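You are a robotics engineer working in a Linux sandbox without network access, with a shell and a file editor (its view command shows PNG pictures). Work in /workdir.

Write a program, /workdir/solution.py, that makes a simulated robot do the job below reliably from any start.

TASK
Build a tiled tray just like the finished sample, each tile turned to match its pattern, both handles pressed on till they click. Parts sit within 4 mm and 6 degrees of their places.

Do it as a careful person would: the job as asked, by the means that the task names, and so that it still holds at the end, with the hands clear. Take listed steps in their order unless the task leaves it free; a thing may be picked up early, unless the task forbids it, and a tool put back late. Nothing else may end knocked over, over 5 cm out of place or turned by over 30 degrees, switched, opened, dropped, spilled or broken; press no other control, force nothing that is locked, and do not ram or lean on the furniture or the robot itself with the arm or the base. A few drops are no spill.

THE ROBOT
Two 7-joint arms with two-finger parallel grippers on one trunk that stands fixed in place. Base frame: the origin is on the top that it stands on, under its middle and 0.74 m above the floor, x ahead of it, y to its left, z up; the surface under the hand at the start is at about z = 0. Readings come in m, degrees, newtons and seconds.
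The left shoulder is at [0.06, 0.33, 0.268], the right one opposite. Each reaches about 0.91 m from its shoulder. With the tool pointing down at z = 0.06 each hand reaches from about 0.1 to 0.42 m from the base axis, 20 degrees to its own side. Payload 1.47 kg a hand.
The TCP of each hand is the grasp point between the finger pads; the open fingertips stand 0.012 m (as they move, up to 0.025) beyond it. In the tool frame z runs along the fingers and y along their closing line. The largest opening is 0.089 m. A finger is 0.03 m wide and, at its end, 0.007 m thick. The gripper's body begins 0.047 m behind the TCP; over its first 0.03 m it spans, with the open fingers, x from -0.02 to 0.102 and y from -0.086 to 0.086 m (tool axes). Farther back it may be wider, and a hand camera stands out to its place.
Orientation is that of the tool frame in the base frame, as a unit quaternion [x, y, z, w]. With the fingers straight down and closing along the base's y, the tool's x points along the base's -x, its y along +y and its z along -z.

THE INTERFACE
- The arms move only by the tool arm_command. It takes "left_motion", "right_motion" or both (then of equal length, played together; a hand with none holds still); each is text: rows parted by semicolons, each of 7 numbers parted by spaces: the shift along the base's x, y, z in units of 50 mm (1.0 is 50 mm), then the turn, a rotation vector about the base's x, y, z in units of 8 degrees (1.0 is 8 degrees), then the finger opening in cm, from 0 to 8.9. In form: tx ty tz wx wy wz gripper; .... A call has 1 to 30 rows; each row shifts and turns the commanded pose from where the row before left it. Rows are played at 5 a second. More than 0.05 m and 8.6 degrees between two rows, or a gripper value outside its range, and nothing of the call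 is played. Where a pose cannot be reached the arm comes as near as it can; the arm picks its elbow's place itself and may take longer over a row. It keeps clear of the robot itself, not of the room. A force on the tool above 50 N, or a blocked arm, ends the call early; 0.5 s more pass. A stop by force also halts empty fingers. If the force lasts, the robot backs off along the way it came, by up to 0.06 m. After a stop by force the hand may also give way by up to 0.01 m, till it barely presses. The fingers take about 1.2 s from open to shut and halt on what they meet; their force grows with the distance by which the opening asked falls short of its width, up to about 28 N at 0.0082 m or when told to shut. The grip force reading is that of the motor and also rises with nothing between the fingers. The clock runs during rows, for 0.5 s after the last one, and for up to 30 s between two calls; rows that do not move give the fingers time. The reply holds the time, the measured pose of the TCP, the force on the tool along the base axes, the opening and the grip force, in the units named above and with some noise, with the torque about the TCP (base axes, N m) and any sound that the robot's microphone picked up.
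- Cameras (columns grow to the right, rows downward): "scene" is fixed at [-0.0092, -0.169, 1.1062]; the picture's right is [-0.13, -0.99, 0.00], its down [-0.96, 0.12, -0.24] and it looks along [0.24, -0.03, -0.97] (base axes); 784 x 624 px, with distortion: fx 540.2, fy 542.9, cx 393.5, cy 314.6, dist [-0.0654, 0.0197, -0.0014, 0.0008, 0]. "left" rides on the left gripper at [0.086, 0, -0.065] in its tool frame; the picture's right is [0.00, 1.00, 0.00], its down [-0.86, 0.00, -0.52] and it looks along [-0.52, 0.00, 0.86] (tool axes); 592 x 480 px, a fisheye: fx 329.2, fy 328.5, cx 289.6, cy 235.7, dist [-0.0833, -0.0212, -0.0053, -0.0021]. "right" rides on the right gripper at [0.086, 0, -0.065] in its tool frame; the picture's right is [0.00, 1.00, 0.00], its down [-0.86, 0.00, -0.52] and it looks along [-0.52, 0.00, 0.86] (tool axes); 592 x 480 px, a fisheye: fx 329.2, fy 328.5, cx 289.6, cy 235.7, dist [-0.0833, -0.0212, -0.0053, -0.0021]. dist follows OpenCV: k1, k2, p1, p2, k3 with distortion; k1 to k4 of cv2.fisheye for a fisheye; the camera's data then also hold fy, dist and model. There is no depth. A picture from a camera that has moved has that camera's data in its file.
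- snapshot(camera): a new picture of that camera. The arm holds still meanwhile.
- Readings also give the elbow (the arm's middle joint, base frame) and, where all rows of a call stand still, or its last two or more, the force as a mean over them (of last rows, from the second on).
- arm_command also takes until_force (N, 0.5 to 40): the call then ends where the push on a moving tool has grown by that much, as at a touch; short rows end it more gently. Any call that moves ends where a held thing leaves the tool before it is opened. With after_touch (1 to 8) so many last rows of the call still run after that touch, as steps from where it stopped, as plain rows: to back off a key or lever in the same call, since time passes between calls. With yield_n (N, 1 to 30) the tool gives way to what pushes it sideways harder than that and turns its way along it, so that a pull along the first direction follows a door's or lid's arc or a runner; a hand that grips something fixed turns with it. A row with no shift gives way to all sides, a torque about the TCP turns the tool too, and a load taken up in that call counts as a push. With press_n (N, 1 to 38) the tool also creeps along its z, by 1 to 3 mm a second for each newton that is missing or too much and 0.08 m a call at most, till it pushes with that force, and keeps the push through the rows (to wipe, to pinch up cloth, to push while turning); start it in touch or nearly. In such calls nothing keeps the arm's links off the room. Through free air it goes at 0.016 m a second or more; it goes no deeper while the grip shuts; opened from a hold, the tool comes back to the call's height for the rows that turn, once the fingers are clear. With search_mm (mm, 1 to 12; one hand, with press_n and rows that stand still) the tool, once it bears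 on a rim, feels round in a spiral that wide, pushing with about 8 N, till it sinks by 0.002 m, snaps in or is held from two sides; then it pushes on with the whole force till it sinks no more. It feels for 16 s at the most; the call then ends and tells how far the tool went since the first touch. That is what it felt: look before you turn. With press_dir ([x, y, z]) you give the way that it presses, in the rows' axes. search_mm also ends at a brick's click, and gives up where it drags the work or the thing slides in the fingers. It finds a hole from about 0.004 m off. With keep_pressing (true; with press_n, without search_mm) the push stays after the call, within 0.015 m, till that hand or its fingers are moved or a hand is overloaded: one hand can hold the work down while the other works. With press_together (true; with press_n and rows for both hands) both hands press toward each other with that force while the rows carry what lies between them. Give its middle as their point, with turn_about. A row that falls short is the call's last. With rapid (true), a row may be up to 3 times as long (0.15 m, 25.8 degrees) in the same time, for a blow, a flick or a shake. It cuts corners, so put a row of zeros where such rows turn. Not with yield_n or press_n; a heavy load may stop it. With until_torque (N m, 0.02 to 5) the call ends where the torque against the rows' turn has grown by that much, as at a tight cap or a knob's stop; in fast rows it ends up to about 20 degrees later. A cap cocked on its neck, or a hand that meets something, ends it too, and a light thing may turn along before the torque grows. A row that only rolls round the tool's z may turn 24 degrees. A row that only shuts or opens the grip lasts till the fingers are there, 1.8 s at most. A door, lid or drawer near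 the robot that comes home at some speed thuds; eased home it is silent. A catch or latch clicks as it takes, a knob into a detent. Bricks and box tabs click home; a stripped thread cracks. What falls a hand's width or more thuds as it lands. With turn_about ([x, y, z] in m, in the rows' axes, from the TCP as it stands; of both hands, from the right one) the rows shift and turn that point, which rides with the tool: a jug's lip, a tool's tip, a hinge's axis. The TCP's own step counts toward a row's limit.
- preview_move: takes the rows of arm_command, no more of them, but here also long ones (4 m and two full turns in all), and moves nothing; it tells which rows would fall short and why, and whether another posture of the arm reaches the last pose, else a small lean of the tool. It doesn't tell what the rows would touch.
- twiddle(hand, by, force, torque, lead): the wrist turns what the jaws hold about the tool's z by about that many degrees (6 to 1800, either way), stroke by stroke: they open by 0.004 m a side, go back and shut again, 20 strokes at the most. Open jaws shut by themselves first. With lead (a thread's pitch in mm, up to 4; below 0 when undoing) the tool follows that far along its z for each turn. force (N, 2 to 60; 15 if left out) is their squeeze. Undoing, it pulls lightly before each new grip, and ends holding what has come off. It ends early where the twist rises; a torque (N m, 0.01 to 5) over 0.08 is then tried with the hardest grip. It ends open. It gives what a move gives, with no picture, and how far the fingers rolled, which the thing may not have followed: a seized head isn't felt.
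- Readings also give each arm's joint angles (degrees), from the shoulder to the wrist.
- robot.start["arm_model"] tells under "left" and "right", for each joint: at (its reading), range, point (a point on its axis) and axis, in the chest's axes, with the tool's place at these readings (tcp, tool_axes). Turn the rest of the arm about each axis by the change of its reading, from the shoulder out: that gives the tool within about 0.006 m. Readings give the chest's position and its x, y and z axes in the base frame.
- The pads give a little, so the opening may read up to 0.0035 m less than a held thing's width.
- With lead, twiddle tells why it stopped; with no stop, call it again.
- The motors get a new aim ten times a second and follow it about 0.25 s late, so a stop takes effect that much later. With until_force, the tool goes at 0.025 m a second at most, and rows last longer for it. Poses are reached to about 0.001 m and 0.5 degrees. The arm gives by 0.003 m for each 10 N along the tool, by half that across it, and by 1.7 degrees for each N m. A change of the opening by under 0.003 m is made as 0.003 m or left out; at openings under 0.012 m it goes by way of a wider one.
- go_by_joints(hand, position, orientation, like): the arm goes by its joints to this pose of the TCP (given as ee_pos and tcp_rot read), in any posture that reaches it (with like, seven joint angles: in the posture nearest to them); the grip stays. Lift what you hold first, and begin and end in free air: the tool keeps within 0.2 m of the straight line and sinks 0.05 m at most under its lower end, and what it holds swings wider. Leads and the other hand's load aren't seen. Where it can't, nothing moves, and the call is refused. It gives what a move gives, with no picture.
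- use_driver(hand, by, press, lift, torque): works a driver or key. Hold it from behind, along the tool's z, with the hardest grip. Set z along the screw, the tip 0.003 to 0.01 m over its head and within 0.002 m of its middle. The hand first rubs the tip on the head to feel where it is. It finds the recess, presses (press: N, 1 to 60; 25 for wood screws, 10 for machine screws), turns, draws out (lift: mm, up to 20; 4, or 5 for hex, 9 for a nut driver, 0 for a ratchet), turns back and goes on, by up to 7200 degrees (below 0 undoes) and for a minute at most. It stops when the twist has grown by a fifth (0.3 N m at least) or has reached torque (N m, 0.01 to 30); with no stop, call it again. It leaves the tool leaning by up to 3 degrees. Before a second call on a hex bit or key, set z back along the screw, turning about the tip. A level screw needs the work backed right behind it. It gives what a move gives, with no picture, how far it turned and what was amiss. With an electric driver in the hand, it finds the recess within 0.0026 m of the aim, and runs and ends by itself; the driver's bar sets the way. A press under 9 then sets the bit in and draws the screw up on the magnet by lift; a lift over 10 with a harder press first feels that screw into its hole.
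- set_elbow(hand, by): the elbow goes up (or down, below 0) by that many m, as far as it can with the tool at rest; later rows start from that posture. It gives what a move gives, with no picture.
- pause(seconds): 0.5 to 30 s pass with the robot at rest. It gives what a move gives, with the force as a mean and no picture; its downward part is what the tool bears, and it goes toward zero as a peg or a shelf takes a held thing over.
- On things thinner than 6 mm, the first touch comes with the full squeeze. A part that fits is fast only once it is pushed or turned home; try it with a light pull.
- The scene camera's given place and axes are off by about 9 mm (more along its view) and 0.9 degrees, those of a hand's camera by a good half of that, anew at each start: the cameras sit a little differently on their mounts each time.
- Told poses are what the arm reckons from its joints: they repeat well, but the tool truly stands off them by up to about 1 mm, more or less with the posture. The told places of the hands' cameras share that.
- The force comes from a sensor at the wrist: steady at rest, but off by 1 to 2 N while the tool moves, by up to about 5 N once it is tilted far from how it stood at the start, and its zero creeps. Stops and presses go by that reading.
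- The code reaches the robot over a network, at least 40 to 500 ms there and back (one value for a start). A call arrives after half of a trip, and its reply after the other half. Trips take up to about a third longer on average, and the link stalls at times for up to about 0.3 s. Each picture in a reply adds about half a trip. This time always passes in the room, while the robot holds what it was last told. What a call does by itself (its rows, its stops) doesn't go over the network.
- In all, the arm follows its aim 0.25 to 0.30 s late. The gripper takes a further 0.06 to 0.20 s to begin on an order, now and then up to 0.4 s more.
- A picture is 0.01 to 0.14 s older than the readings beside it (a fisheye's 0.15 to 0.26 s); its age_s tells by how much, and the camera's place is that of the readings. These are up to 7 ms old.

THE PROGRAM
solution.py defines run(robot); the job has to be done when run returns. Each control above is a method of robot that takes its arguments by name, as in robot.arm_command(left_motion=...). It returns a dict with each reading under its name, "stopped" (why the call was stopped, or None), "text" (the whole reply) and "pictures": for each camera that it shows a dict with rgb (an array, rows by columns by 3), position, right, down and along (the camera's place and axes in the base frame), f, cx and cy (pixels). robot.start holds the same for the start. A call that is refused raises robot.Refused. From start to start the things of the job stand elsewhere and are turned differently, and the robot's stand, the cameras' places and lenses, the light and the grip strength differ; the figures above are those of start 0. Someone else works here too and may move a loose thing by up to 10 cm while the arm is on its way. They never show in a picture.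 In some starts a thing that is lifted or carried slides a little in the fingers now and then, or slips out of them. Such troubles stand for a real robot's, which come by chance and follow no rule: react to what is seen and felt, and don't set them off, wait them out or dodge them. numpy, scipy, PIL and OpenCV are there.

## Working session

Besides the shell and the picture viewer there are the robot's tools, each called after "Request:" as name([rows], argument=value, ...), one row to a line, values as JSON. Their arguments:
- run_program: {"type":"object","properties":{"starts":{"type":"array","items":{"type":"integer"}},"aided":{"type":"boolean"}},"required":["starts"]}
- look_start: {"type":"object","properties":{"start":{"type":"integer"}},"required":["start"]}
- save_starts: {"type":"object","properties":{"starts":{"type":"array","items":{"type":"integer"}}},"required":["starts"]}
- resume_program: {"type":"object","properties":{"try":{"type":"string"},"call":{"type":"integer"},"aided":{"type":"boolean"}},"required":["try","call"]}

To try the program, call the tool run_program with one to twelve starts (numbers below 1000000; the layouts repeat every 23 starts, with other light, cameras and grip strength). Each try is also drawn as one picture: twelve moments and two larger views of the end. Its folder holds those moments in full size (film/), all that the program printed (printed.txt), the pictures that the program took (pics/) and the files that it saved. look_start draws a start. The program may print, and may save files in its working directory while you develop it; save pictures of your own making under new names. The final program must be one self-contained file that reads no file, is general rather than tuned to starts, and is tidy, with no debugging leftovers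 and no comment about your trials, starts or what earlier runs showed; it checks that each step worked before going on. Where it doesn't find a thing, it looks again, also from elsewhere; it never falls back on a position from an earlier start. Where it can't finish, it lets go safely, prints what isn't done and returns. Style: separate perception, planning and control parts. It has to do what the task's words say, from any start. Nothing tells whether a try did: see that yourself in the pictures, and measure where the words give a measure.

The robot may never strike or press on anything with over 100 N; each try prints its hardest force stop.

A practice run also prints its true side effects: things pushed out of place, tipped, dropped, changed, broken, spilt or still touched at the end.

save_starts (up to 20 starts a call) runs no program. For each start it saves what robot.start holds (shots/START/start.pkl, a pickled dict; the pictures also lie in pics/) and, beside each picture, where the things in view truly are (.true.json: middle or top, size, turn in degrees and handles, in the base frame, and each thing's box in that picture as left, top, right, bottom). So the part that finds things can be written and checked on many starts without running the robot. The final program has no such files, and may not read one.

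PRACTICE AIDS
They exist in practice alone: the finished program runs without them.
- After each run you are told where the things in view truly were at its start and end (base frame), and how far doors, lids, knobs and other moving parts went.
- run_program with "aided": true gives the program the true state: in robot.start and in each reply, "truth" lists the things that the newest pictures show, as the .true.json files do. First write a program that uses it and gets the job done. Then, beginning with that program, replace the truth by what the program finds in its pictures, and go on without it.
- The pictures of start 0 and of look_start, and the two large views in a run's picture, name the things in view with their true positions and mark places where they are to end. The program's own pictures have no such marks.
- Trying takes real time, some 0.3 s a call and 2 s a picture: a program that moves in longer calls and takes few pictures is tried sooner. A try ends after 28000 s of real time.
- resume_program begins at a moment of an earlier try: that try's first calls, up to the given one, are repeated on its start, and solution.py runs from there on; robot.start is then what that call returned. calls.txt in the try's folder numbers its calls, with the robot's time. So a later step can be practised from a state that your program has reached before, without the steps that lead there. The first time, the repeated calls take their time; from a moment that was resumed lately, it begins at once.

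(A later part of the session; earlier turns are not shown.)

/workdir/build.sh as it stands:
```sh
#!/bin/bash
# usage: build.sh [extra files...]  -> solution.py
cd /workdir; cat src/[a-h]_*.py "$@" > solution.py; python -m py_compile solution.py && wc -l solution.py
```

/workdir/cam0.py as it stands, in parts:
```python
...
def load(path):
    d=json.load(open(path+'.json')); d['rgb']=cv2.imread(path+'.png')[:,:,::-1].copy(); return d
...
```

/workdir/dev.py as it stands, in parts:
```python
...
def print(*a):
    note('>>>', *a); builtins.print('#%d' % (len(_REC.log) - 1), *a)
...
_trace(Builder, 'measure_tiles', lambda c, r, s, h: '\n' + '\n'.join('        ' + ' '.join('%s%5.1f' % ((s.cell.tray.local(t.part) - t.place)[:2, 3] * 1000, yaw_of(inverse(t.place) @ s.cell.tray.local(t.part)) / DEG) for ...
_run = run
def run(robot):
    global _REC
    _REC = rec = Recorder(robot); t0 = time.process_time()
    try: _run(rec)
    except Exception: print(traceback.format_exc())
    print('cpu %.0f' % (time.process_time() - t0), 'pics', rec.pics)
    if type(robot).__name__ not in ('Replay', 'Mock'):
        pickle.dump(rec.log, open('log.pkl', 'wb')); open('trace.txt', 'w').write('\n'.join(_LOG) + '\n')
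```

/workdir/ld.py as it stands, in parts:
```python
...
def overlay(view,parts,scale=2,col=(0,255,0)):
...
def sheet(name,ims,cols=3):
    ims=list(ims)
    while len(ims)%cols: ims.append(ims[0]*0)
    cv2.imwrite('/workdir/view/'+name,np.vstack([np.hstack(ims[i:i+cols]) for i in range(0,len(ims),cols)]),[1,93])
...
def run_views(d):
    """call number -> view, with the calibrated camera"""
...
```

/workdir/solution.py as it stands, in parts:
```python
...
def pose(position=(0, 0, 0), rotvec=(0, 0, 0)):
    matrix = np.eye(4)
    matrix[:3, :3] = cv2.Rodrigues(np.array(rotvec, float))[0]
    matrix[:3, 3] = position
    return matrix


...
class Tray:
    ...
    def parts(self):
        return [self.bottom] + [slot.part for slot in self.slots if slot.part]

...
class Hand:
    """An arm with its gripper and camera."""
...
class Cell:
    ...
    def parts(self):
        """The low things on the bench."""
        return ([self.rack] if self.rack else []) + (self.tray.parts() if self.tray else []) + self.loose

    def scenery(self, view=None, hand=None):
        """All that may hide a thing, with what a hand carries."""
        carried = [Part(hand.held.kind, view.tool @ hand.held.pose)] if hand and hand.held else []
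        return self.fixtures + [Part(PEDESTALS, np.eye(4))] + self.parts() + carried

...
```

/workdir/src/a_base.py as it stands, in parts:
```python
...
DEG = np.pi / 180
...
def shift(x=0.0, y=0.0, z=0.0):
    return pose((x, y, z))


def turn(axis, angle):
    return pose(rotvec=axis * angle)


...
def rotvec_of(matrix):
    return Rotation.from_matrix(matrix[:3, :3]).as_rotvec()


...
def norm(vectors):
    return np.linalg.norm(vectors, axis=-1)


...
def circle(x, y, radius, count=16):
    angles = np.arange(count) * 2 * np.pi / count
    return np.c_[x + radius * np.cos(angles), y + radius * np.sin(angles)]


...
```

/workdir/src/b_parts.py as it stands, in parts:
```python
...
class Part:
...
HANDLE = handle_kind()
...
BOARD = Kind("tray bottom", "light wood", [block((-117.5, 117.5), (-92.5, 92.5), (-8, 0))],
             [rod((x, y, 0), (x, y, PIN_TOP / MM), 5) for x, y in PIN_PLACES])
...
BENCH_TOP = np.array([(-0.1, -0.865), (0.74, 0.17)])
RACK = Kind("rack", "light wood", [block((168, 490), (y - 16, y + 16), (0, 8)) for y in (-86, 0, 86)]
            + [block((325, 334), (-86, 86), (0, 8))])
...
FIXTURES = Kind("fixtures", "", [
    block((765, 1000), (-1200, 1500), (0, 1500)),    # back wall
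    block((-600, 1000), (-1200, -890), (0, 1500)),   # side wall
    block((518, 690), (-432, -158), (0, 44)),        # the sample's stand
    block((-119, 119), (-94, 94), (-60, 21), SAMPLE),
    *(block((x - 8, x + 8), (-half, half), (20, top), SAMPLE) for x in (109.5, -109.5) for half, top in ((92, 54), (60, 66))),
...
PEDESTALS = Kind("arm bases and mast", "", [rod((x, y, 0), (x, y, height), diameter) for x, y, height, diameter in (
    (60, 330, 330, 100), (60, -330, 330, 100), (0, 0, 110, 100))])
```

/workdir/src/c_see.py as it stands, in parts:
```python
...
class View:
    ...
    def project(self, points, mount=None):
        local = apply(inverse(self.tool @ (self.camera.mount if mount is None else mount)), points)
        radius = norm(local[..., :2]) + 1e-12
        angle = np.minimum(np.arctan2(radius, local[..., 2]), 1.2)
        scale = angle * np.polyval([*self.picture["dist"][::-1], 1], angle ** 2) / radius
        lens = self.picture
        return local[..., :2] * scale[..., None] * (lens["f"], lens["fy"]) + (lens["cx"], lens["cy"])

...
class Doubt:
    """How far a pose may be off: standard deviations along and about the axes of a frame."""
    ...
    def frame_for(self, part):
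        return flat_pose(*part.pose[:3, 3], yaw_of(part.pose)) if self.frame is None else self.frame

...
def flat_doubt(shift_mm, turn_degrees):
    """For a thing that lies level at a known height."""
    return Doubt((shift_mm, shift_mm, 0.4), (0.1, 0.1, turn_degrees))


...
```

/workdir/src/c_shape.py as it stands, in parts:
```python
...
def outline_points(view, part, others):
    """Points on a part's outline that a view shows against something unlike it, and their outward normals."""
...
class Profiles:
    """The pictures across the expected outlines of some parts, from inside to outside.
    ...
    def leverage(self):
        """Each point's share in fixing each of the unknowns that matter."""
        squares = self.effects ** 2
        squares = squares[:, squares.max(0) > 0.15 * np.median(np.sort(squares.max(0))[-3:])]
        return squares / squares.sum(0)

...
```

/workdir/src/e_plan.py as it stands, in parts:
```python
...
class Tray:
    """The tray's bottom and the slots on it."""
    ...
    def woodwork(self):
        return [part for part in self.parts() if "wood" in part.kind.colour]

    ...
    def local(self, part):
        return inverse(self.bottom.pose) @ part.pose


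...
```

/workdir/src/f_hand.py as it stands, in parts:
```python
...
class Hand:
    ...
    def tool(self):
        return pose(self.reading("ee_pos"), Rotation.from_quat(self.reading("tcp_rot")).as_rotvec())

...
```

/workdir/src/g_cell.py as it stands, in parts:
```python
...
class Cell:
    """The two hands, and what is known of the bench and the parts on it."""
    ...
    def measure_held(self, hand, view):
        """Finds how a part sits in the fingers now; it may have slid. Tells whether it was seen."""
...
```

```bash
cd /workdir && cat > tb.sh <<'E'
#!/bin/bash
# tb.sh run [lines]: lines before each trouble
grep -B${2:-4} '^>>> Try' runs/$1/trace.txt | cut -c1-${3:-170}
E
chmod +x tb.sh; for s in 20 9 22 14; do echo == $s; ./tb.sh 008_start$s 4; done
```

```text
== 20
   #68 t115 arm r p[ 131.4 -682.2  153.6] q[-74 -16  -5 146  -2  49  43] F[-0.4, 0.2, 0.1] w28.0/0   
   #69 t117 go_ r p[ 333.3 -439.3   94.9] q[-28 -21   7 162   3  39  60] F[-0.7, 0.0, 0.1] w28.0/0 offlike 1  
   #70 snap 24
       fit_outlines <fit_tray m0.58 moved [0.01 0.21 0.3 ] -0.08
>>> Trying again: the tray is no longer where it was
--
   #88 t151 arm r p[ 213.1 -658.   256.5] q[-66 -22   1 134   0  68  -5] F[-0.3, 0.1, 0.1] w28.3/0   
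   #89 t153 go_ r p[ 333.6 -424.5   94.2] q[  4 -24 -26 163 -16  40  77] F[-0.3, 0.2, 0.2] w28.3/0 offlike 2  
   #90 snap 33
       fit_outlines <fit_tray m0.60 moved [-1.5   0.89 -0.18] -0.04
>>> Trying again: the tray is no longer where it was
--
   #125 t211 go_ r p[ 429.  -390.    94.7] q[ -30   -5   21  147    4   38 -107] F[-0.2, 0.7, -0.8] w16.1/25 offlike 8  
   #126 snap 45
       fit_part <measure_held m1.00 moved [0.65 0.65 0.58] [-0.2  -0.73  0.18]
       fit_outlines <fit_tray m0.48 moved [-0.49  0.89  0.1 ] 0.03
>>> Trying again: the tray is no longer where it was
--
   #273 t425 arm r p[200.8 -65.3  34. ] q[ 62  -7  -1 163   0  23  64] F[-0.5, 0.4, 0.5] w50.0/25   
   #274 t426 arm r p[200.8 -65.6  88.2] q[ 65 -18  -3 162  -1  37  66] F[-0.4, 0.2, -0.6] w50.0/25   
MOUNT 
   #275 t429 go_ r p[ 405.8 -419.6   88.2] q[-15  -7   0 150   0  37 -19] F[0.3, -1.4, -0.3] w39.9/0 offlike 5 stopped (right hand): the held thing left the tool; the com
>>> Trying again: a border tile is not in the right hand
== 9
   #39 t76 arm r p[232.6 -26.8  74.8] q[ 50  -6  10 153   2  33 167] F[-0.1, 0.1, -0.2] w16.1/27   
   #40 snap 17
       fit_part <measure_held m0.49 moved [-0.02 -0.14  0.27] [-0.01  0.16  0.1 ]
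       fit_part <measure_held m0.48 moved [0.02 0.01 2.23] [0.01 1.12 0.06]
>>> Trying again: cannot see how the long rail sits in the hand
--
   #80 t145 arm r p[232.4 -26.4  74.5] q[ 50  -6  10 153   2  34 168] F[0.1, 0.2, -0.1] w16.1/28   
   #81 snap 31
       fit_part <measure_held m0.61 moved [ 0.03 -0.08  0.32] [-0.02 -0.02  0.11]
       fit_part <measure_held m0.58 moved [0.09 0.03 2.52] [0.   0.83 0.12]
>>> Trying again: cannot see how the long rail sits in the hand
--
   #120 t214 arm r p[231.6 -25.8  75.1] q[ 48  -6  12 153   2  34 168] F[-0.2, 0.2, 0.2] w16.1/26   
   #121 snap 45
       fit_part <measure_held m0.54 moved [ 0.01 -0.11  0.23] [-0.02  0.08  0.12]
       fit_part <measure_held m0.53 moved [0.06 0.03 2.03] [-0.    0.79  0.1 ]
>>> Trying again: cannot see how the long rail sits in the hand
--
   #177 t304 arm r p[408.  -31.5  75.2] q[ 38  12   3 130  -1  38 -30] F[-0.4, -0.4, -0.2] w16.1/25   
   #178 snap 63
       fit_part <measure_held m1.00 moved [ 0.02 -0.07  0.08] [ 0.06 -0.02  0.08]
       fit_outlines <fit_tray m0.65 moved [ 0.13  0.03 -0.01] 0.09
>>> Trying again: the tray is no longer where it was
== 22
   #54 t116 go_ r p[ 361.3 -176.3  202.7] q[ 65 -26 -44 140  -1  65 139] F[-0.4, -0.5, -0.2] w16.0/25 offlike 2  
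   #55 go_by_joints REFUSED it found no way there; nothing moved [ 64. -33. -40. 157. 153. -52. 138.]
   #56 t120 go_ r p[ 432.5 -184.5  130.1] q[ 23  -5  -2 140   0  45 139] F[-1.0, -0.5, -0.3] w16.0/25 offlike 2  
   #57 go_by_joints REFUSED it found no way there; nothing moved [ 64. -33. -40. 157. 153. -52. 138.]
>>> Trying again: no clear way for the right arm
--
   #107 t219 go_ r p[ 513.  -306.2  304.1] q[  4  -5  -1 110   0  75 -60] F[-1.0, 0.0, -0.5] w16.0/24 offlike 1  
   #108 go_by_joints REFUSED it found no way there; nothing moved [ 49. -26. -46. 160. 152. -42. -60.]
   #109 t221 go_ r p[ 513.8 -306.3  300.2] q[ 24  -5 -21 110   0  75 -60] F[-0.7, -0.2, -0.6] w16.0/23 offlike 3  
   #110 go_by_joints REFUSED it found no way there; nothing moved [ 49. -26. -46. 160. 152. -42. -60.]
>>> Trying again: no clear way for the right arm
--
   #153 t308 go_ r p[ 402.  -349.4  234.4] q[ -2 -25  -1 140   0  65 -56] F[-0.8, -0.4, -0.5] w16.0/26 offlike 1  
   #154 go_by_joints REFUSED it found no way there; nothing moved [ 47. -32. -40. 157. 154. -52. -60.]
   #155 t312 go_ r p[ 401.9 -348.7  353.1] q[ -2 -26  -1 121   0  85 -55] F[-0.9, -0.5, -0.5] w16.0/26 offlike 0  
   #156 go_by_joints REFUSED it found no way there; nothing moved [ 49. -26. -45. 160. 153. -42. -60.]
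>>> Trying again: no clear way for the right arm
--
   #205 t412 go_ r p[ 455.4 -382.2  128.3] q[  6  -5 -14 140   0  45 -72] F[-0.3, -0.1, -0.6] w16.0/25 offlike 0  
   #206 go_by_joints REFUSED it found no way there; nothing moved [ 37. -31. -42. 155. 154. -52. -71.]
   #207 t414 go_ r p[ 456.  -382.2  248. ] q[  5 -14 -12 128  -2  66 -70] F[-0.9, -0.6, -0.6] w16.0/24 offlike 0  
   #208 go_by_joints REFUSED it found no way there; nothing moved [ 40. -24. -48. 158. 153. -42. -72.]
>>> Trying again: no clear way for the right arm
== 14
   #167 t212 go_ r p[ 434.8 -235.3   86.8] q[-29  -2  43 145   3  37  90] F[0.5, 0.0, -0.3] w50.0/25 offlike 6  
   #168 snap 48
       fit_part <measure_held m0.74 moved [0.16 0.38 0.28] [ 0.03 -0.44 -0.12]
       fit_part <measure_held m0.75 moved [-1.42  0.29  2.09] [ 0.11 -2.92 -0.35]
>>> Trying again: cannot see how the corner tile sits in the hand
--
   #221 t323 go_ r p[ 432.1 -233.6   86.1] q[-29  -2  44 145   3  37  91] F[0.5, 0.3, -0.7] w50.5/26 offlike 5  
   #222 snap 69
       fit_part <measure_held m0.69 moved [-0.08  0.22  0.66] [ 0.   -0.46 -0.08]
       fit_part <measure_held m0.74 moved [-3.2   0.13  3.77] [ 0.01 -3.25 -0.27]
>>> Trying again: cannot see how the corner tile sits in the hand
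--
   #259 t384 go_ r p[ 433.3 -231.7   86.3] q[-43  -3  58 145   4  36 -90] F[0.3, 0.0, -0.5] w50.5/26 offlike 2  
   #260 snap 82
       fit_part <measure_held m0.94 moved [-0.65  0.41  0.87] [ 0.07 -0.33 -0.33]
       fit_outlines <fit_tray m0.68 moved [ 0.25 -4.48  0.54] 0.66
>>> Trying again: the tray is no longer where it was
--
   #297 t450 go_ r p[ 434.5 -233.1   86.9] q[-36  -2  50 145   3  37  91] F[0.2, 0.2, -0.7] w50.5/26 offlike 5  
   #298 snap 95
       fit_part <measure_held m0.68 moved [-0.29  0.21  0.53] [ 0.   -0.53 -0.06]
       fit_part <measure_held m0.73 moved [-3.29  0.12  3.68] [ 0.03 -3.99 -0.23]
>>> Trying again: cannot see how the corner tile sits in the hand
```

```bash
cd /workdir && python - <<'E'
p='/workdir/dev.py'; s=open(p).read()
s=s.replace("_run = run\n",'''_FITS = []
def _pk(ps): return [(p.kind.name, p.pose.copy()) for p in ps]
_look = Hand.look
def _look2(s):
    v = _look(s); v.call = len(_REC.log) - 1; return v
Hand.look = _look2
def _keep(owner, name, what):
    f = getattr(owner, name)
    def g(s, *a, **k):
        _FITS.append((name, len(_REC.log) - 1, dict(what(s, *a, **k), scenery=_pk(s.scenery()), tray=_pk(s.tray.parts()) if s.tray else None)))
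        return f(s, *a, **k)
    setattr(owner, name, g)
_keep(Cell, 'fit_tray', lambda s, views, hand=None: dict(views=[v.call for v in views], held=_pk([hand.held]) if hand and hand.held else []))
_keep(Cell, 'measure_held', lambda s, hand, view: dict(views=[view.call], held=_pk([hand.held]), width=hand.held_width))
_keep(Cell, 'take_stock', lambda s, views, earlier: dict(views=[v.call for v in views]))
_run = run
''')
s=s.replace("    if type(robot).__name__ not in ('Replay', 'Mock'):\n","    pickle.dump((_FITS, {h.side: (h.camera.mount, h.camera.white) for h in _CELLS[0].hands}), open('fits.pkl', 'wb'))\n    if type(robot).__name__ not in ('Replay', 'Mock'):\n")
s=s.replace("_FITS = []\n","_FITS, _CELLS = [], []\n_trace(Cell, '__init__', lambda c, r, s, *a: _CELLS.append(s))\n")
open(p,'w').write(s)
E
cat > replay.py <<'E'
# replay.py run [solution]: replays a run offline
import sys,os,glob,pickle,json,cv2
os.environ.setdefault('OMP_NUM_THREADS','1')
d=os.path.abspath('runs/'+sys.argv[1]); src=open(sys.argv[2] if len(sys.argv)>2 else d+'/solution.py').read()
class Replay:
    class Refused(Exception): pass
    def __init__(s):
        s.log=pickle.load(open(d+'/log.pkl','rb')); s.i=0
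        s.files=[f for f in sorted(glob.glob(d+'/pics/*.png'),key=lambda f:int(os.path.basename(f).split('_')[0])) if '/000_' not in f]
        s.start=s.log[0][2]
        for c,p in s.start['pictures'].items(): p['rgb']=cv2.imread(f'{d}/pics/000_{c}.png')[...,::-1].copy()
    def __getattr__(s,name):
        def call(**kw):
            s.i+=1; n,k,r=s.log[s.i]; assert n==name,(s.i,n,name)
            if isinstance(r,str): raise s.Refused(r)
            for p in r['pictures'].values(): p['rgb']=cv2.imread(s.files.pop(0))[...,::-1].copy()
            return r
        return call
os.chdir(d); G={'__name__':'sol'}; exec(compile(src,'solution.py','exec'),G); G['run'](Replay())
E
./build.sh dev.py; (for s in 20 9; do python replay.py 008_start$s /workdir/solution.py; done > o1.txt 2>&1 & for s in 14 22; do python replay.py 008_start$s /workdir/solution.py; done > o2.txt 2>&1; wait); cat o1.txt o2.txt | cut -c1-200
```

```text
2034 solution.py
#70 Trying again: the tray is no longer where it was
#90 Trying again: the tray is no longer where it was
#126 Trying again: the tray is no longer where it was
#275 Trying again: a border tile is not in the right hand
#277 cpu 143 pics 82
#40 Trying again: cannot see how the long rail sits in the hand
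#81 Trying again: cannot see how the long rail sits in the hand
#121 Trying again: cannot see how the long rail sits in the hand
#178 Trying again: the tray is no longer where it was
#181 cpu 104 pics 63
#168 Trying again: cannot see how the corner tile sits in the hand
#222 Trying again: cannot see how the corner tile sits in the hand
#260 Trying again: the tray is no longer where it was
#298 Trying again: cannot see how the corner tile sits in the hand
#300 cpu 236 pics 95
#57 Trying again: no clear way for the right arm
#110 Trying again: no clear way for the right arm
#156 Trying again: no clear way for the right arm
#208 Trying again: no clear way for the right arm
#210 cpu 106 pics 52
```

```bash
cd /workdir && cat >> ld.py <<'E'
KINDS={k.name:k for k in (*TILES,*RAILS,HANDLE,BOARD,RACK,FIXTURES,PEDESTALS)}
def unpk(l): return [Part(KINDS[n],p) for n,p in l]
_RC={}
def load_run(name):
    if name not in _RC:
        d='/workdir/runs/'+name; vs=run_views(d); fits,cams=pickle.load(open(d+'/fits.pkl','rb'))
        log=pickle.load(open(d+'/log.pkl','rb'))
        for i,v in vs.items(): v.camera.mount,v.camera.white=cams[log[i][1]['camera']]
        _RC[name]=vs,fits
    return _RC[name]
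class _R: pass
def cell_at(name,call,what):
    """a Cell, a hand and the views as they were at a recorded fit"""
    vs,fits=load_run(name); f=[f for n,c,f in fits if n==what and c==call][0]
    r=_R(); r.start=pickle.load(open('/workdir/shots/0/start.pkl','rb')); c=Cell(r); sc=unpk(f['scenery'])
    c.fixtures=[p for p in sc if p.kind is FIXTURES]; c.rack=[p for p in sc if p.kind is RACK][0]; c.area=BENCH_TOP+(0,c.rack.pose[1,3])
    n=0
    if f['tray']:
        tp=unpk(f['tray']); c.tray=Tray(tp[0]); n=len(tp)
        for p in tp[1:]: min((s for s in c.tray.slots if s.kind is p.kind),key=lambda s:norm(s.start[:3,3]-c.tray.local(p)[:3,3])).part=p
    c.loose=sc[3+n:]; h=c.right
    if f.get('held'): h.held=unpk(f['held'])[0]; h.held_width=f.get('width',0)
    return c,h,[vs[i] for i in f['views']]
def show_hits(view,parts,others,doubt=None,scale=1.3):
    im=cv2.resize(np.ascontiguousarray(view.picture['rgb'][...,::-1]),None,fx=scale,fy=scale,interpolation=cv2.INTER_CUBIC)
    doubt=doubt or flat_doubt(2,1); others=[o for o in others if o not in parts]
    pr=Profiles([view],parts,others,doubt,doubt.frame_for(parts[0]),3)
    P=np.vstack([outline_points(view,p,others+parts)[0] for p in parts]); hits=pr.steps[:,abs(pr.offsets)<=1].max(1); lev=pr.leverage().max(1)
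    for (u,v),h,l in zip((view.project(P)+.5)*scale-.5,hits,lev): cv2.circle(im,(int(u),int(v)),1+int(l>.03),(255*(1-h),255*h,255*(1-h)),-1)
    cv2.putText(im,str((hits@pr.leverage()).round(2)),(5,20),0,.6,(0,255,255),2)
    return im
E
cat > t27.py <<'E'
exec(open('/workdir/ld.py').read())
ims=[]
for run,call in (('008_start20',70),('008_start20',126),('008_start9',178),('008_start14',260)):
    c,h,vs=cell_at(run,call,'fit_tray'); ims.append(show_hits(vs[0],c.tray.woodwork(),c.scenery(vs[0],h),scale=1.1))
c,h,vs=cell_at('008_start9',40,'measure_held'); v=vs[0]
ims.append(show_hits(v,[Part(h.held.kind,v.tool@h.held.pose)],[],Doubt((2,.5,1),(.3,1,.3),v.tool@shift(z=.02)),scale=1.1))
c,h,vs=cell_at('008_start14',168,'measure_held'); v=vs[0]
ims.append(overlay(v,[Part(h.held.kind,v.tool@h.held.pose)],1.1))
sheet('a.jpg',ims,3)
E
python t27.py
```

```text
Traceback (most recent call last):
  File "/workdir/t27.py", line 4, in <module>
    c,h,vs=cell_at(run,call,'fit_tray'); ims.append(show_hits(vs[0],c.tray.woodwork(),c.scenery(vs[0],h),scale=1.1))
                                                    ~~~~~~~~~^^^^^^^^^^^^^^^^^^^^^^^^^^^^^^^^^^^^^^^^^^^^^^^^^^^^^^
  File "<string>", line 96, in show_hits
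cv2.error: OpenCV(4.12.0) :-1: error: (-5:Bad argument) in function 'circle'
> Overload resolution failed:
>  - Scalar value for argument 'color' is not numeric
>  - Scalar value for argument 'color' is not numeric
```

```bash
cd /workdir && sed -i 's/(255\*(1-h),255\*h,255\*(1-h))/(int(255*(1-h)),int(255*h),int(255*(1-h)))/' ld.py && python t27.py && echo ok
```

```text
ok
```

View /workdir/view/a.jpg

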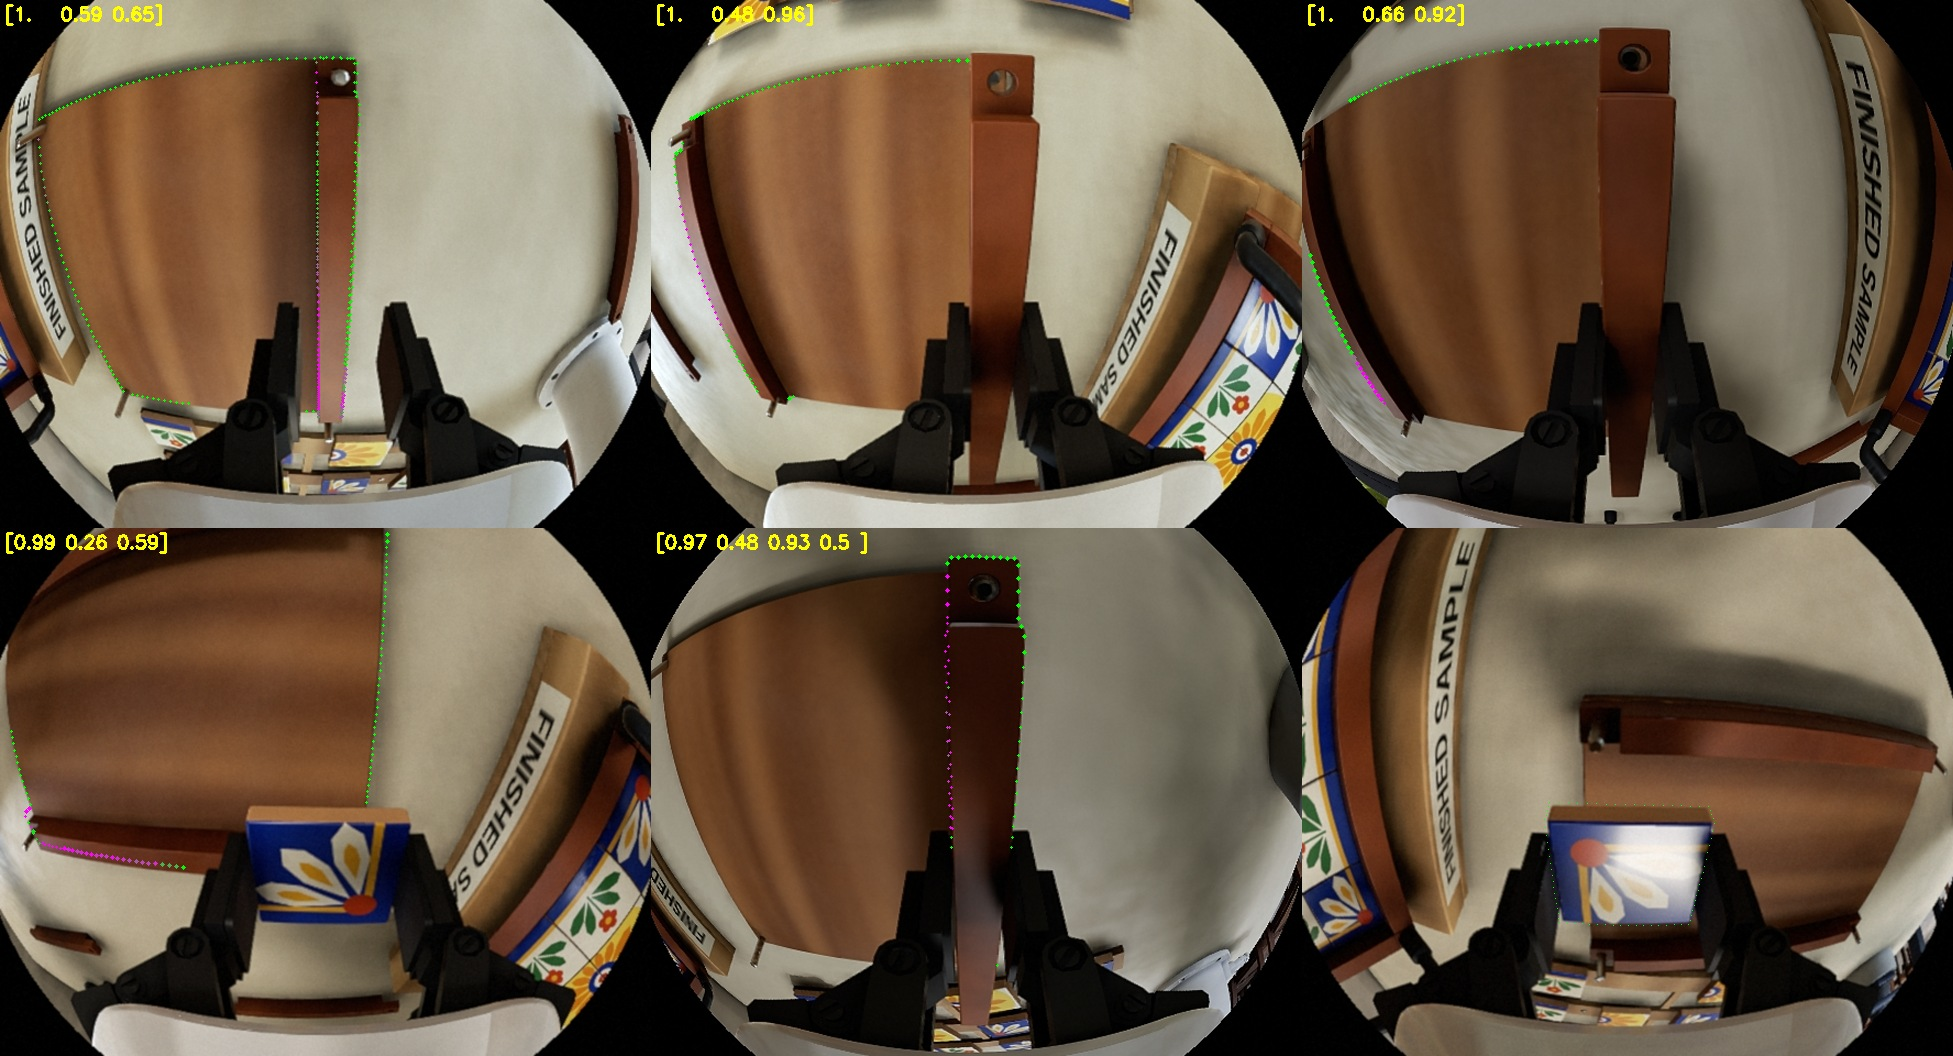

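```bash
cd /workdir && for s in 20 9 14; do echo == $s; grep -E "feel <slip|fit_tray|measure_held|^[A-Z]|part_in m0.[6-9]" runs/008_start$s/trace.txt | grep -v PICK | sed 's/fit_outlines//; s/fit_part//; s/  */ /g' | cut -c1-90 | head -${N:-62}; done
```

```text
== 20
FILL long rail [ 0. 84.5] cpu 25
MOUNT 
 <measure_held m0.98 moved [-0.16 -0.16 0.08] [-0.02 0.21 0.17]
 <fit_tray m0.90 moved [-2.77 0.23 -0.21] -0.31
 <measure_held m0.95 moved [ 0.01 -0.12 0.06] [-0.01 0.1 0.08]
 <fit_tray m0.91 moved [0.28 0.51 0.02] 0.28
 feel <slip_on_pins [-0.08 -0.09 0.68] [ 0.23 -0.08 -0.22]
 feel <slip_on_pins [ 0.12 -0.19 0.28] [-0.34 -0.03 0.03]
 <measure_held m0.88 moved [0.05 0.38 0.49] [-0.14 -0.55 0.06]
SHIFT_ASIDE 
SET_DOWN 
 <measure_held m1.00 moved [-0.51 -0.16 0.16] [-0.01 0.1 0.13]
SLIDE_TRAY 
 <fit_tray m0.58 moved [0.01 0.21 0.3 ] -0.08
RECOVER 
 <fit_tray m0.85 moved [ 1.31 -0.74 -0.11] -0.02
SLIDE_TRAY 
 <fit_tray m0.60 moved [-1.5 0.89 -0.18] -0.04
RECOVER 
 <fit_tray m0.85 moved [-0.08 -0.27 -0.01] -0.06
SLIDE_TRAY 
 <fit_tray m0.82 moved [-2.05 0.85 -0.16] -0.12
 <fit_tray m0.82 moved [0.59 0.09 0.15] -0.44
FILL long rail [ 0. -84.5] cpu 50
MOUNT 
 <measure_held m1.00 moved [0.65 0.65 0.58] [-0.2 -0.73 0.18]
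 <fit_tray m0.48 moved [-0.49 0.89 0.1 ] 0.03
RECOVER 
SET_DOWN 
 <measure_held m1.00 moved [ 0.08 -0.01 0.46] [-0.1 -0.3 0.04]
 <fit_tray m0.92 moved [ 0.43 -0.83 0.34] 0.20
FILL long rail [ 0. -84.5] cpu 63
MOUNT 
 <measure_held m0.97 moved [ 0.4 -0.18 0.68] [-0.02 -1.34 0.03]
 <fit_tray m1.00 moved [-0.32 2.07 0.11] -0.13
 <measure_held m0.98 moved [-0.12 -0.6 0.37] [-0.03 -0.22 -0.03]
 <fit_tray m1.00 moved [ 0.66 -0.34 -0.33] -0.05
 feel <slip_on_pins [-0.22 -0.04 0.22] [0.23 0.02 0.05]
 feel <slip_on_pins [ 0.08 -0.04 6.12] [0.63 0.12 0.13]
 <measure_held m0.99 moved [0.06 1.05 0.33] [-0.18 -0.6 0.1 ]
 <measure_held m0.99 moved [ 0.15 -0.44 0.58] [-0.02 -0.82 -0.07]
 <fit_tray m1.00 moved [-0.7 0.58 0.29] 0.14
 feel <slip_on_pins [0.27 0.09 0.07] [-0.07 0.16 -0.19]
 feel <slip_on_pins [ 0.57 -0.01 3.97] [0.26 0.18 0.05]
 <measure_held m0.99 moved [-0.19 0.5 0.46] [ 0. -0.75 -0.07]
 <measure_held m0.99 moved [ 0.12 -0.44 0.49] [-0.03 -0.45 0.05]
 <fit_tray m1.00 moved [0. 0.7 0.03] -0.01
 feel <slip_on_pins [-0.62 -0.11 0.21] [ 0.02 -0.25 -0.14]
 feel <slip_on_pins [-0.12 -0.31 2.41] [ 0.34 -0.06 0.17]
 <measure_held m1.00 moved [-0.17 0.47 0.41] [-0.01 -0.66 0.06]
 <measure_held m0.98 moved [ 0.08 -0.52 0.26] [-0.02 -0.1 0.05]
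 <fit_tray m1.00 moved [0.42 0.13 0.16] -0.02
 feel <slip_on_pins [-0.3 -0.05 -0.21] [ 0.03 0.21 -0. ]
 feel <slip_on_pins [ 0.4 -0.15 0.89] [0.52 0.23 0.08]
 <measure_held m0.99 moved [-0.16 0.4 0.21] [ 0. -0.38 -0.01]
FILL corner tile [-75.75 51.2 ] cpu 64
MOUNT 
 <measure_held m0.88 moved [ 0.25 -0.24 -0.19] [-0.04 -0.39 0.07]
 <fit_tray m0.99 moved [-0.48 -0.06 -0.35] 0.07
 <part_in m0.98 moved [-0.02 -0.34 -1.02] [0.44 0.01 0.58]
FILL border tile [-25.25 51.2 ] cpu 65
MOUNT 
== 9
FILL long rail [ 0. 84.5] cpu 18
MOUNT 
 <measure_held m0.77 moved [-0.37 0.22 0.19] [ 0.01 -0. 0.08]
 <fit_tray m1.00 moved [-0.05 0.03 -0.2 ] -0.08
 <measure_held m0.49 moved [-0.02 -0.14 0.27] [-0.01 0.16 0.1 ]
 <measure_held m0.48 moved [0.02 0.01 2.23] [0.01 1.12 0.06]
RECOVER 
SET_DOWN 
 <measure_held m0.90 moved [-0.02 -0.13 0.18] [0. 0.23 0.07]
 <fit_tray m0.99 moved [-0.15 0.4 0.36] 0.02
FILL long rail [ 0. 84.5] cpu 28
MOUNT 
 <measure_held m0.84 moved [-0.27 0.09 0.17] [ 0.01 -0.09 0.09]
 <fit_tray m1.00 moved [-0.07 -0.32 -0.36] -0.12
 <measure_held m0.61 moved [ 0.03 -0.08 0.32] [-0.02 -0.02 0.11]
 <measure_held m0.58 moved [0.09 0.03 2.52] [0. 0.83 0.12]
RECOVER 
SET_DOWN 
 <measure_held m0.92 moved [ 0.01 -0.19 0.17] [0.02 0.08 0.12]
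 <fit_tray m0.98 moved [-0.26 0.23 0.23] 0.01
FILL long rail [ 0. 84.5] cpu 39
MOUNT 
 <measure_held m0.78 moved [-0.03 0.05 0.04] [-0. 0.12 0.11]
 <fit_tray m1.00 moved [ 0.18 -0.2 -0.23] -0.05
 <measure_held m0.54 moved [ 0.01 -0.11 0.23] [-0.02 0.08 0.12]
 <measure_held m0.53 moved [0.06 0.03 2.03] [-0. 0.79 0.1 ]
RECOVER 
SET_DOWN 
 <measure_held m0.87 moved [-0.02 -0.15 0.09] [0.01 0.15 0.09]
 <fit_tray m0.99 moved [-0.11 0.76 0.08] -0.04
FILL long rail [ 0. 84.5] cpu 49
MOUNT 
 <measure_held m0.95 moved [-0.44 -0.23 0.15] [0.04 0.11 0.25]
 <fit_tray m1.00 moved [-0.32 -0.99 0.1 ] -0.11
 <measure_held m0.94 moved [ 0.07 -0.19 0.05] [ 0.03 -0.15 0.1 ]
 <fit_tray m1.00 moved [-0.3 -0.02 0.32] 0.24
 feel <slip_on_pins [0.23 0.07 0.07] [-0.02 0.09 0.06]
 feel <slip_on_pins [ 0.33 -0.03 0.17] [-0.02 0.09 0.06]
 <measure_held m0.89 moved [ 0.07 -0.14 0.14] [ 0.05 -0.08 0.1 ]
FILL long rail [ 0. -84.5] cpu 50
MOUNT 
 <measure_held m1.00 moved [ 0.08 -0.11 0.04] [0.06 0.17 0.25]
 <fit_tray m0.83 moved [ 0.52 1.05 -0.02] -0.05
 <measure_held m1.00 moved [ 0.02 -0.07 0.08] [ 0.06 -0.02 0.08]
 <fit_tray m0.65 moved [ 0.13 0.03 -0.01] 0.09
== 14
FILL long rail [ 0. 84.5] cpu 34
MOUNT 
 <measure_held m1.00 moved [ 0.09 -0.22 -0.01] [ 0.07 -0.32 -0.35]
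 <fit_tray m1.00 moved [ 2.21 -0.5 -0.32] -0.37
 <measure_held m1.00 moved [-0.01 0.16 -0.09] [ 0.07 -0.18 -0.14]
 <fit_tray m1.00 moved [ 1.92 -0.45 -0.01] 0.53
 feel <slip_on_pins [-0.11 -0.15 4.47] [-0.11 0.43 0.2 ]
 <measure_held m1.00 moved [-0.12 0.17 -0.1 ] [ 0.06 -0.1 -0.11]
 <fit_tray m1.00 moved [ 0.37 -0.36 -0.02] -0.15
 feel <slip_on_pins [-0.44 0.12 5.54] [ 0.05 -0.05 0. ]
 <measure_held m1.00 moved [ 0.01 0.15 -0.07] [ 0.05 -0.13 -0.09]
 <fit_tray m1.00 moved [-0.13 0.49 0.02] 0.09
 feel <slip_on_pins [0.6 0.38 5.53] [0. 0.08 0. ]
 <measure_held m1.00 moved [-0. 0.09 -0.06] [ 0.05 -0.1 -0.06]
 <fit_tray m1.00 moved [-0.08 0.01 0. ] -0.09
 feel <slip_on_pins [0.52 0.19 4.64] [0.08 0.41 0.15]
 <measure_held m1.00 moved [-0. 0.08 -0.05] [ 0.04 -0.05 -0.05]
 <fit_tray m1.00 moved [-0.02 -0.64 -0.03] 0.00
 feel <slip_on_pins [ 0.18 -0.33 5.7 ] [0.12 0.23 0.2 ]
 <measure_held m1.00 moved [ 0.01 0.08 -0.01] [ 0.03 -0.09 -0.04]
 <fit_tray m1.00 moved [0.16 1.02 0.05] 0.05
 feel <slip_on_pins [-0.75 0.17 3.82] [-0.06 0.44 0.19]
 <measure_held m1.00 moved [-0.03 -0. -0.08] [ 0.03 0.01 -0.02]
 <fit_tray m1.00 moved [-0.24 -0.44 -0.02] -0.01
 feel <slip_on_pins [-0.02 0.18 4.43] [-0.03 0.43 0.21]
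 <measure_held m1.00 moved [-0.01 0.07 -0. ] [ 0.03 -0.09 -0.04]
 <fit_tray m1.00 moved [ 0.31 -0.16 -0.01] -0.04
 feel <slip_on_pins [0.31 0.11 4.6 ] [-0.12 0.29 -0.16]
 <measure_held m1.00 moved [-0.01 -0.01 -0.08] [ 0.03 0.04 -0.02]
 <fit_tray m1.00 moved [0.32 0.82 0.04] 0.07
 feel <slip_on_pins [0.21 0.16 4.76] [-0.12 0.02 -0.21]
 <measure_held m1.00 moved [-0.01 0.01 -0.04] [ 0.03 -0.02 -0. ]
 <fit_tray m1.00 moved [ 0.28 -0.09 -0. ] -0.07
 feel <slip_on_pins [ 0.13 -0.21 4.49] [-0.18 0.28 -0.14]
 <measure_held m1.00 moved [-0. -0.01 -0.04] [ 0.03 -0.06 0. ]
 <fit_tray m1.00 moved [-0.62 -0.96 -0.05] -0.09
 feel <slip_on_pins [0.69 0.21 4.44] [ 0.31 0.2 -0.04]
 <measure_held m1.00 moved [-0.02 0.01 -0.02] [ 0.03 -0.04 -0.02]
 <fit_tray m1.00 moved [0.11 0.44 0.02] 0.06
 feel <slip_on_pins [-0. -0.14 4.53] [0.01 0.26 0.02]
 <measure_held m1.00 moved [-0.01 0.02 0. ] [ 0.02 -0.06 -0.01]
 <fit_tray m1.00 moved [-0.17 -0.11 -0.01] -0.04
 feel <slip_on_pins [ 0.25 -0.05 5.1 ] [ 0.01 -0.01 0.07]
 <measure_held m1.00 moved [ 0.01 0.01 -0.02] [ 0.02 -0.03 -0.01]
 <fit_tray m1.00 moved [-0.41 -0.05 -0.01] 0.02
 feel <slip_on_pins [ 0.36 -0.21 4.51] [ 0.05 0.25 -0.05]
 <measure_held m1.00 moved [-0. 0. -0.] [ 0.03 -0.05 -0. ]
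 <fit_tray m1.00 moved [ 0.31 -0.03 0. ] -0.06
 feel <slip_on_pins [-0.16 0.41 4.38] [0.08 0.19 0.13]
 <measure_held m1.00 moved [-0. 0.01 0. ] [ 0.02 -0.1 0.01]
 <fit_tray m1.00 moved [ 0.1 -0. 0. ] 0.10
 feel <slip_on_pins [ 0.47 -0.14 4.44] [ 0.12 0.29 -0.09]
 <measure_held m1.00 moved [0.01 0.04 0.01] [ 0.01 -0.06 -0.01]
 <fit_tray m1.00 moved [ 0.24 -0.13 -0. ] -0.03
 feel <slip_on_pins [-0.11 -0.22 4.31] [-0.11 0.02 -0.05]
 <measure_held m1.00 moved [-0.02 -0.04 -0.05] [ 0.02 -0.01 -0. ]
 <fit_tray m1.00 moved [-0.08 0.28 0.01] -0.04
 feel <slip_on_pins [0.12 0.11 5.24] [-0.1 -0.09 0.11]
 <measure_held m1.00 moved [0.01 0.01 0.01] [ 0.02 -0.08 0. ]
 <fit_tray m1.00 moved [ 0.16 -0.25 -0.01] 0.05
 feel <slip_on_pins [0.2 0.14 4.11] [-0.07 0.1 -0.06]
 <measure_held m1.00 moved [-0.01 -0.01 -0.02] [ 0.02 -0.05 -0. ]
```

```bash
cd /workdir && grep -n -A32 "FILL long rail.*cpu 6" runs/008_start20/trace.txt | cut -c1-150 | head -40; cat > t28.py <<'E'
exec(open('/workdir/ld.py').read())
vs,fits=load_run('008_start20'); ims=[]
cs=[c for n,c,f in fits if n=='measure_held' and 150<c<200]; print(cs)
for call in (cs[1],cs[2],cs[3],cs[5],cs[7],cs[9]):
    c,h,v=cell_at('008_start20',call,'measure_held'); v=v[0]; c.measure_held(h,v); print(h.held.pose[:3,3]*1000,rotvec_of(h.held.pose@turn(Y,np.pi))/DEG)
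    ims.append(overlay(v,[Part(h.held.kind,v.tool@h.held.pose)]+c.tray.woodwork()[:1],1.4)[:,250:620])
sheet('a.jpg',ims,6)
E
python t28.py
```

```text
310:FILL long rail [  0.  -84.5] cpu 63
311-PICK long rail [ 125.51 -694.95   10.05] y10.09 t0.0 cost 1.1 roll 0 along -26 open 28
312-   #156 t265 arm r p[ 212.3 -658.1  256.2] q[-66 -22   1 134   0  68  -5] F[-0.4, 0.2, 0.0] w28.3/0   
313-   #157 t269 go_ r p[ 100.4 -699.9   86.8] q[-100   -4   16  148    2   36   84] F[-0.2, 0.4, -0.2] w28.3/0 offlike 5  
314-   #158 snap 57
315-       fit_loose <pick m1.00 long rail [ 125.1  -696.45   17.89] y10.06 t0.0 moved [-0.41 -1.5   7.84]
316-   #159 t270 arm r p[ 100.4 -700.6   61.4] q[-100    0   16  148    0   31   86] F[-0.2, 0.1, 0.2] w28.3/0   
317-   #160 t272 arm r p[ 100.3 -701.    39.3] q[-100    4   15  149   -2   27   88] F[-0.2, 0.2, 0.3] w28.3/0 {'until_force': 4}  
318-       feel <come_down [ 0.32 -0.09 -0.28] [ 0.12 -0.21 -0.07]
319-   #161 t273 arm r p[ 100.3 -700.9   39.4] q[-100    4   16  149   -2   27   88] F[-0.6, 0.7, 1.6] w16.1/24   
320-   #162 t274 arm r p[ 100.5 -700.3   94.9] q[-98  -5  15 147   3  38  84] F[-0.1, -0.2, -0.1] w16.1/23   
321-MOUNT 
322-   #163 t277 go_ r p[ 433.1 -441.7   94.4] q[-58  -3  41 144   4  38  65] F[-0.7, 0.4, -0.3] w16.1/23 offlike 7  
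323-   #164 snap 58
324-       fit_part <measure_held m0.97 moved [ 0.4  -0.18  0.68] [-0.02 -1.34  0.03]
325-       fit_outlines <fit_tray m1.00 moved [-0.32  2.07  0.11] -0.13
326-   #165 t278 arm r p[ 432.4 -439.3   77.4] q[-58   0  42 146  -1  34  70] F[-0.4, -0.1, -0.5] w16.1/23   
327-   #166 snap 59
328-       fit_part <measure_held m0.98 moved [-0.12 -0.6   0.37] [-0.03 -0.22 -0.03]
329-       fit_outlines <fit_tray m1.00 moved [ 0.66 -0.34 -0.33] -0.05
330-   #167 t280 arm r p[ 432.8 -439.3   75.4] q[-58   0  42 146  -2  34  70] F[0.8, 0.3, 0.4] w16.1/24   
331-   #168 t282 arm r p[ 432.9 -438.7   69. ] q[-58   2  42 146  -4  32  72] F[-0.4, 0.3, 0.1] w16.1/24 {'until_force': 2.5}  
332-       feel <slip_on_pins [-0.22 -0.04  0.22] [0.23 0.02 0.05]
333-   #169 t285 arm r p[ 433.2 -438.7   47.4] q[-57   6  40 146 -10  29  76] F[-0.8, -0.4, 1.3] w16.1/24 {'until_force': 4} stopped in row 10 (right 
334-       feel <slip_on_pins [ 0.08 -0.04  6.12] [0.63 0.12 0.13]
335-   #170 snap 60
336-       fit_part <measure_held m0.99 moved [0.06 1.05 0.33] [-0.18 -0.6   0.1 ]
337-   #171 t286 arm r p[ 433.  -438.4   77.1] q[-57   0  41 146  -2  34  70] F[-0.1, 0.2, -0.2] w16.1/24   
338-   #172 snap 61
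339-       fit_part <measure_held m0.99 moved [ 0.15 -0.44  0.58] [-0.02 -0.82 -0.07]
340-       fit_outlines <fit_tray m1.00 moved [-0.7   0.58  0.29] 0.14
341-   #173 t287 arm r p[ 432.6 -437.    76.4] q[-57  -1  42 146  -4  33  73] F[-0.3, -0.2, -0.1] w16.1/24   
342-   #174 t289 arm r p[ 433.2 -436.9   70.6] q[-57   1  41 146  -5  32  74] F[-0.4, 0.0, 0.0] w16.1/24 {'until_force': 2.5}  
[164, 166, 170, 172, 176, 178, 182, 184, 188, 199]
[-24.84  -0.77  22.57] [-0.05 -1.34 -0.  ]
[-24.79   0.28  22.9 ] [-0.23 -1.94  0.1 ]
[-24.64  -0.16  23.47] [-0.24 -2.76  0.02]
[-24.7   -0.1   24.42] [-0.27 -3.96  0.  ]
[-24.8   -0.15  25.09] [-0.3  -4.73  0.11]
[ 0.53 -0.24 15.07] [-0.04 -0.4   0.07]
```

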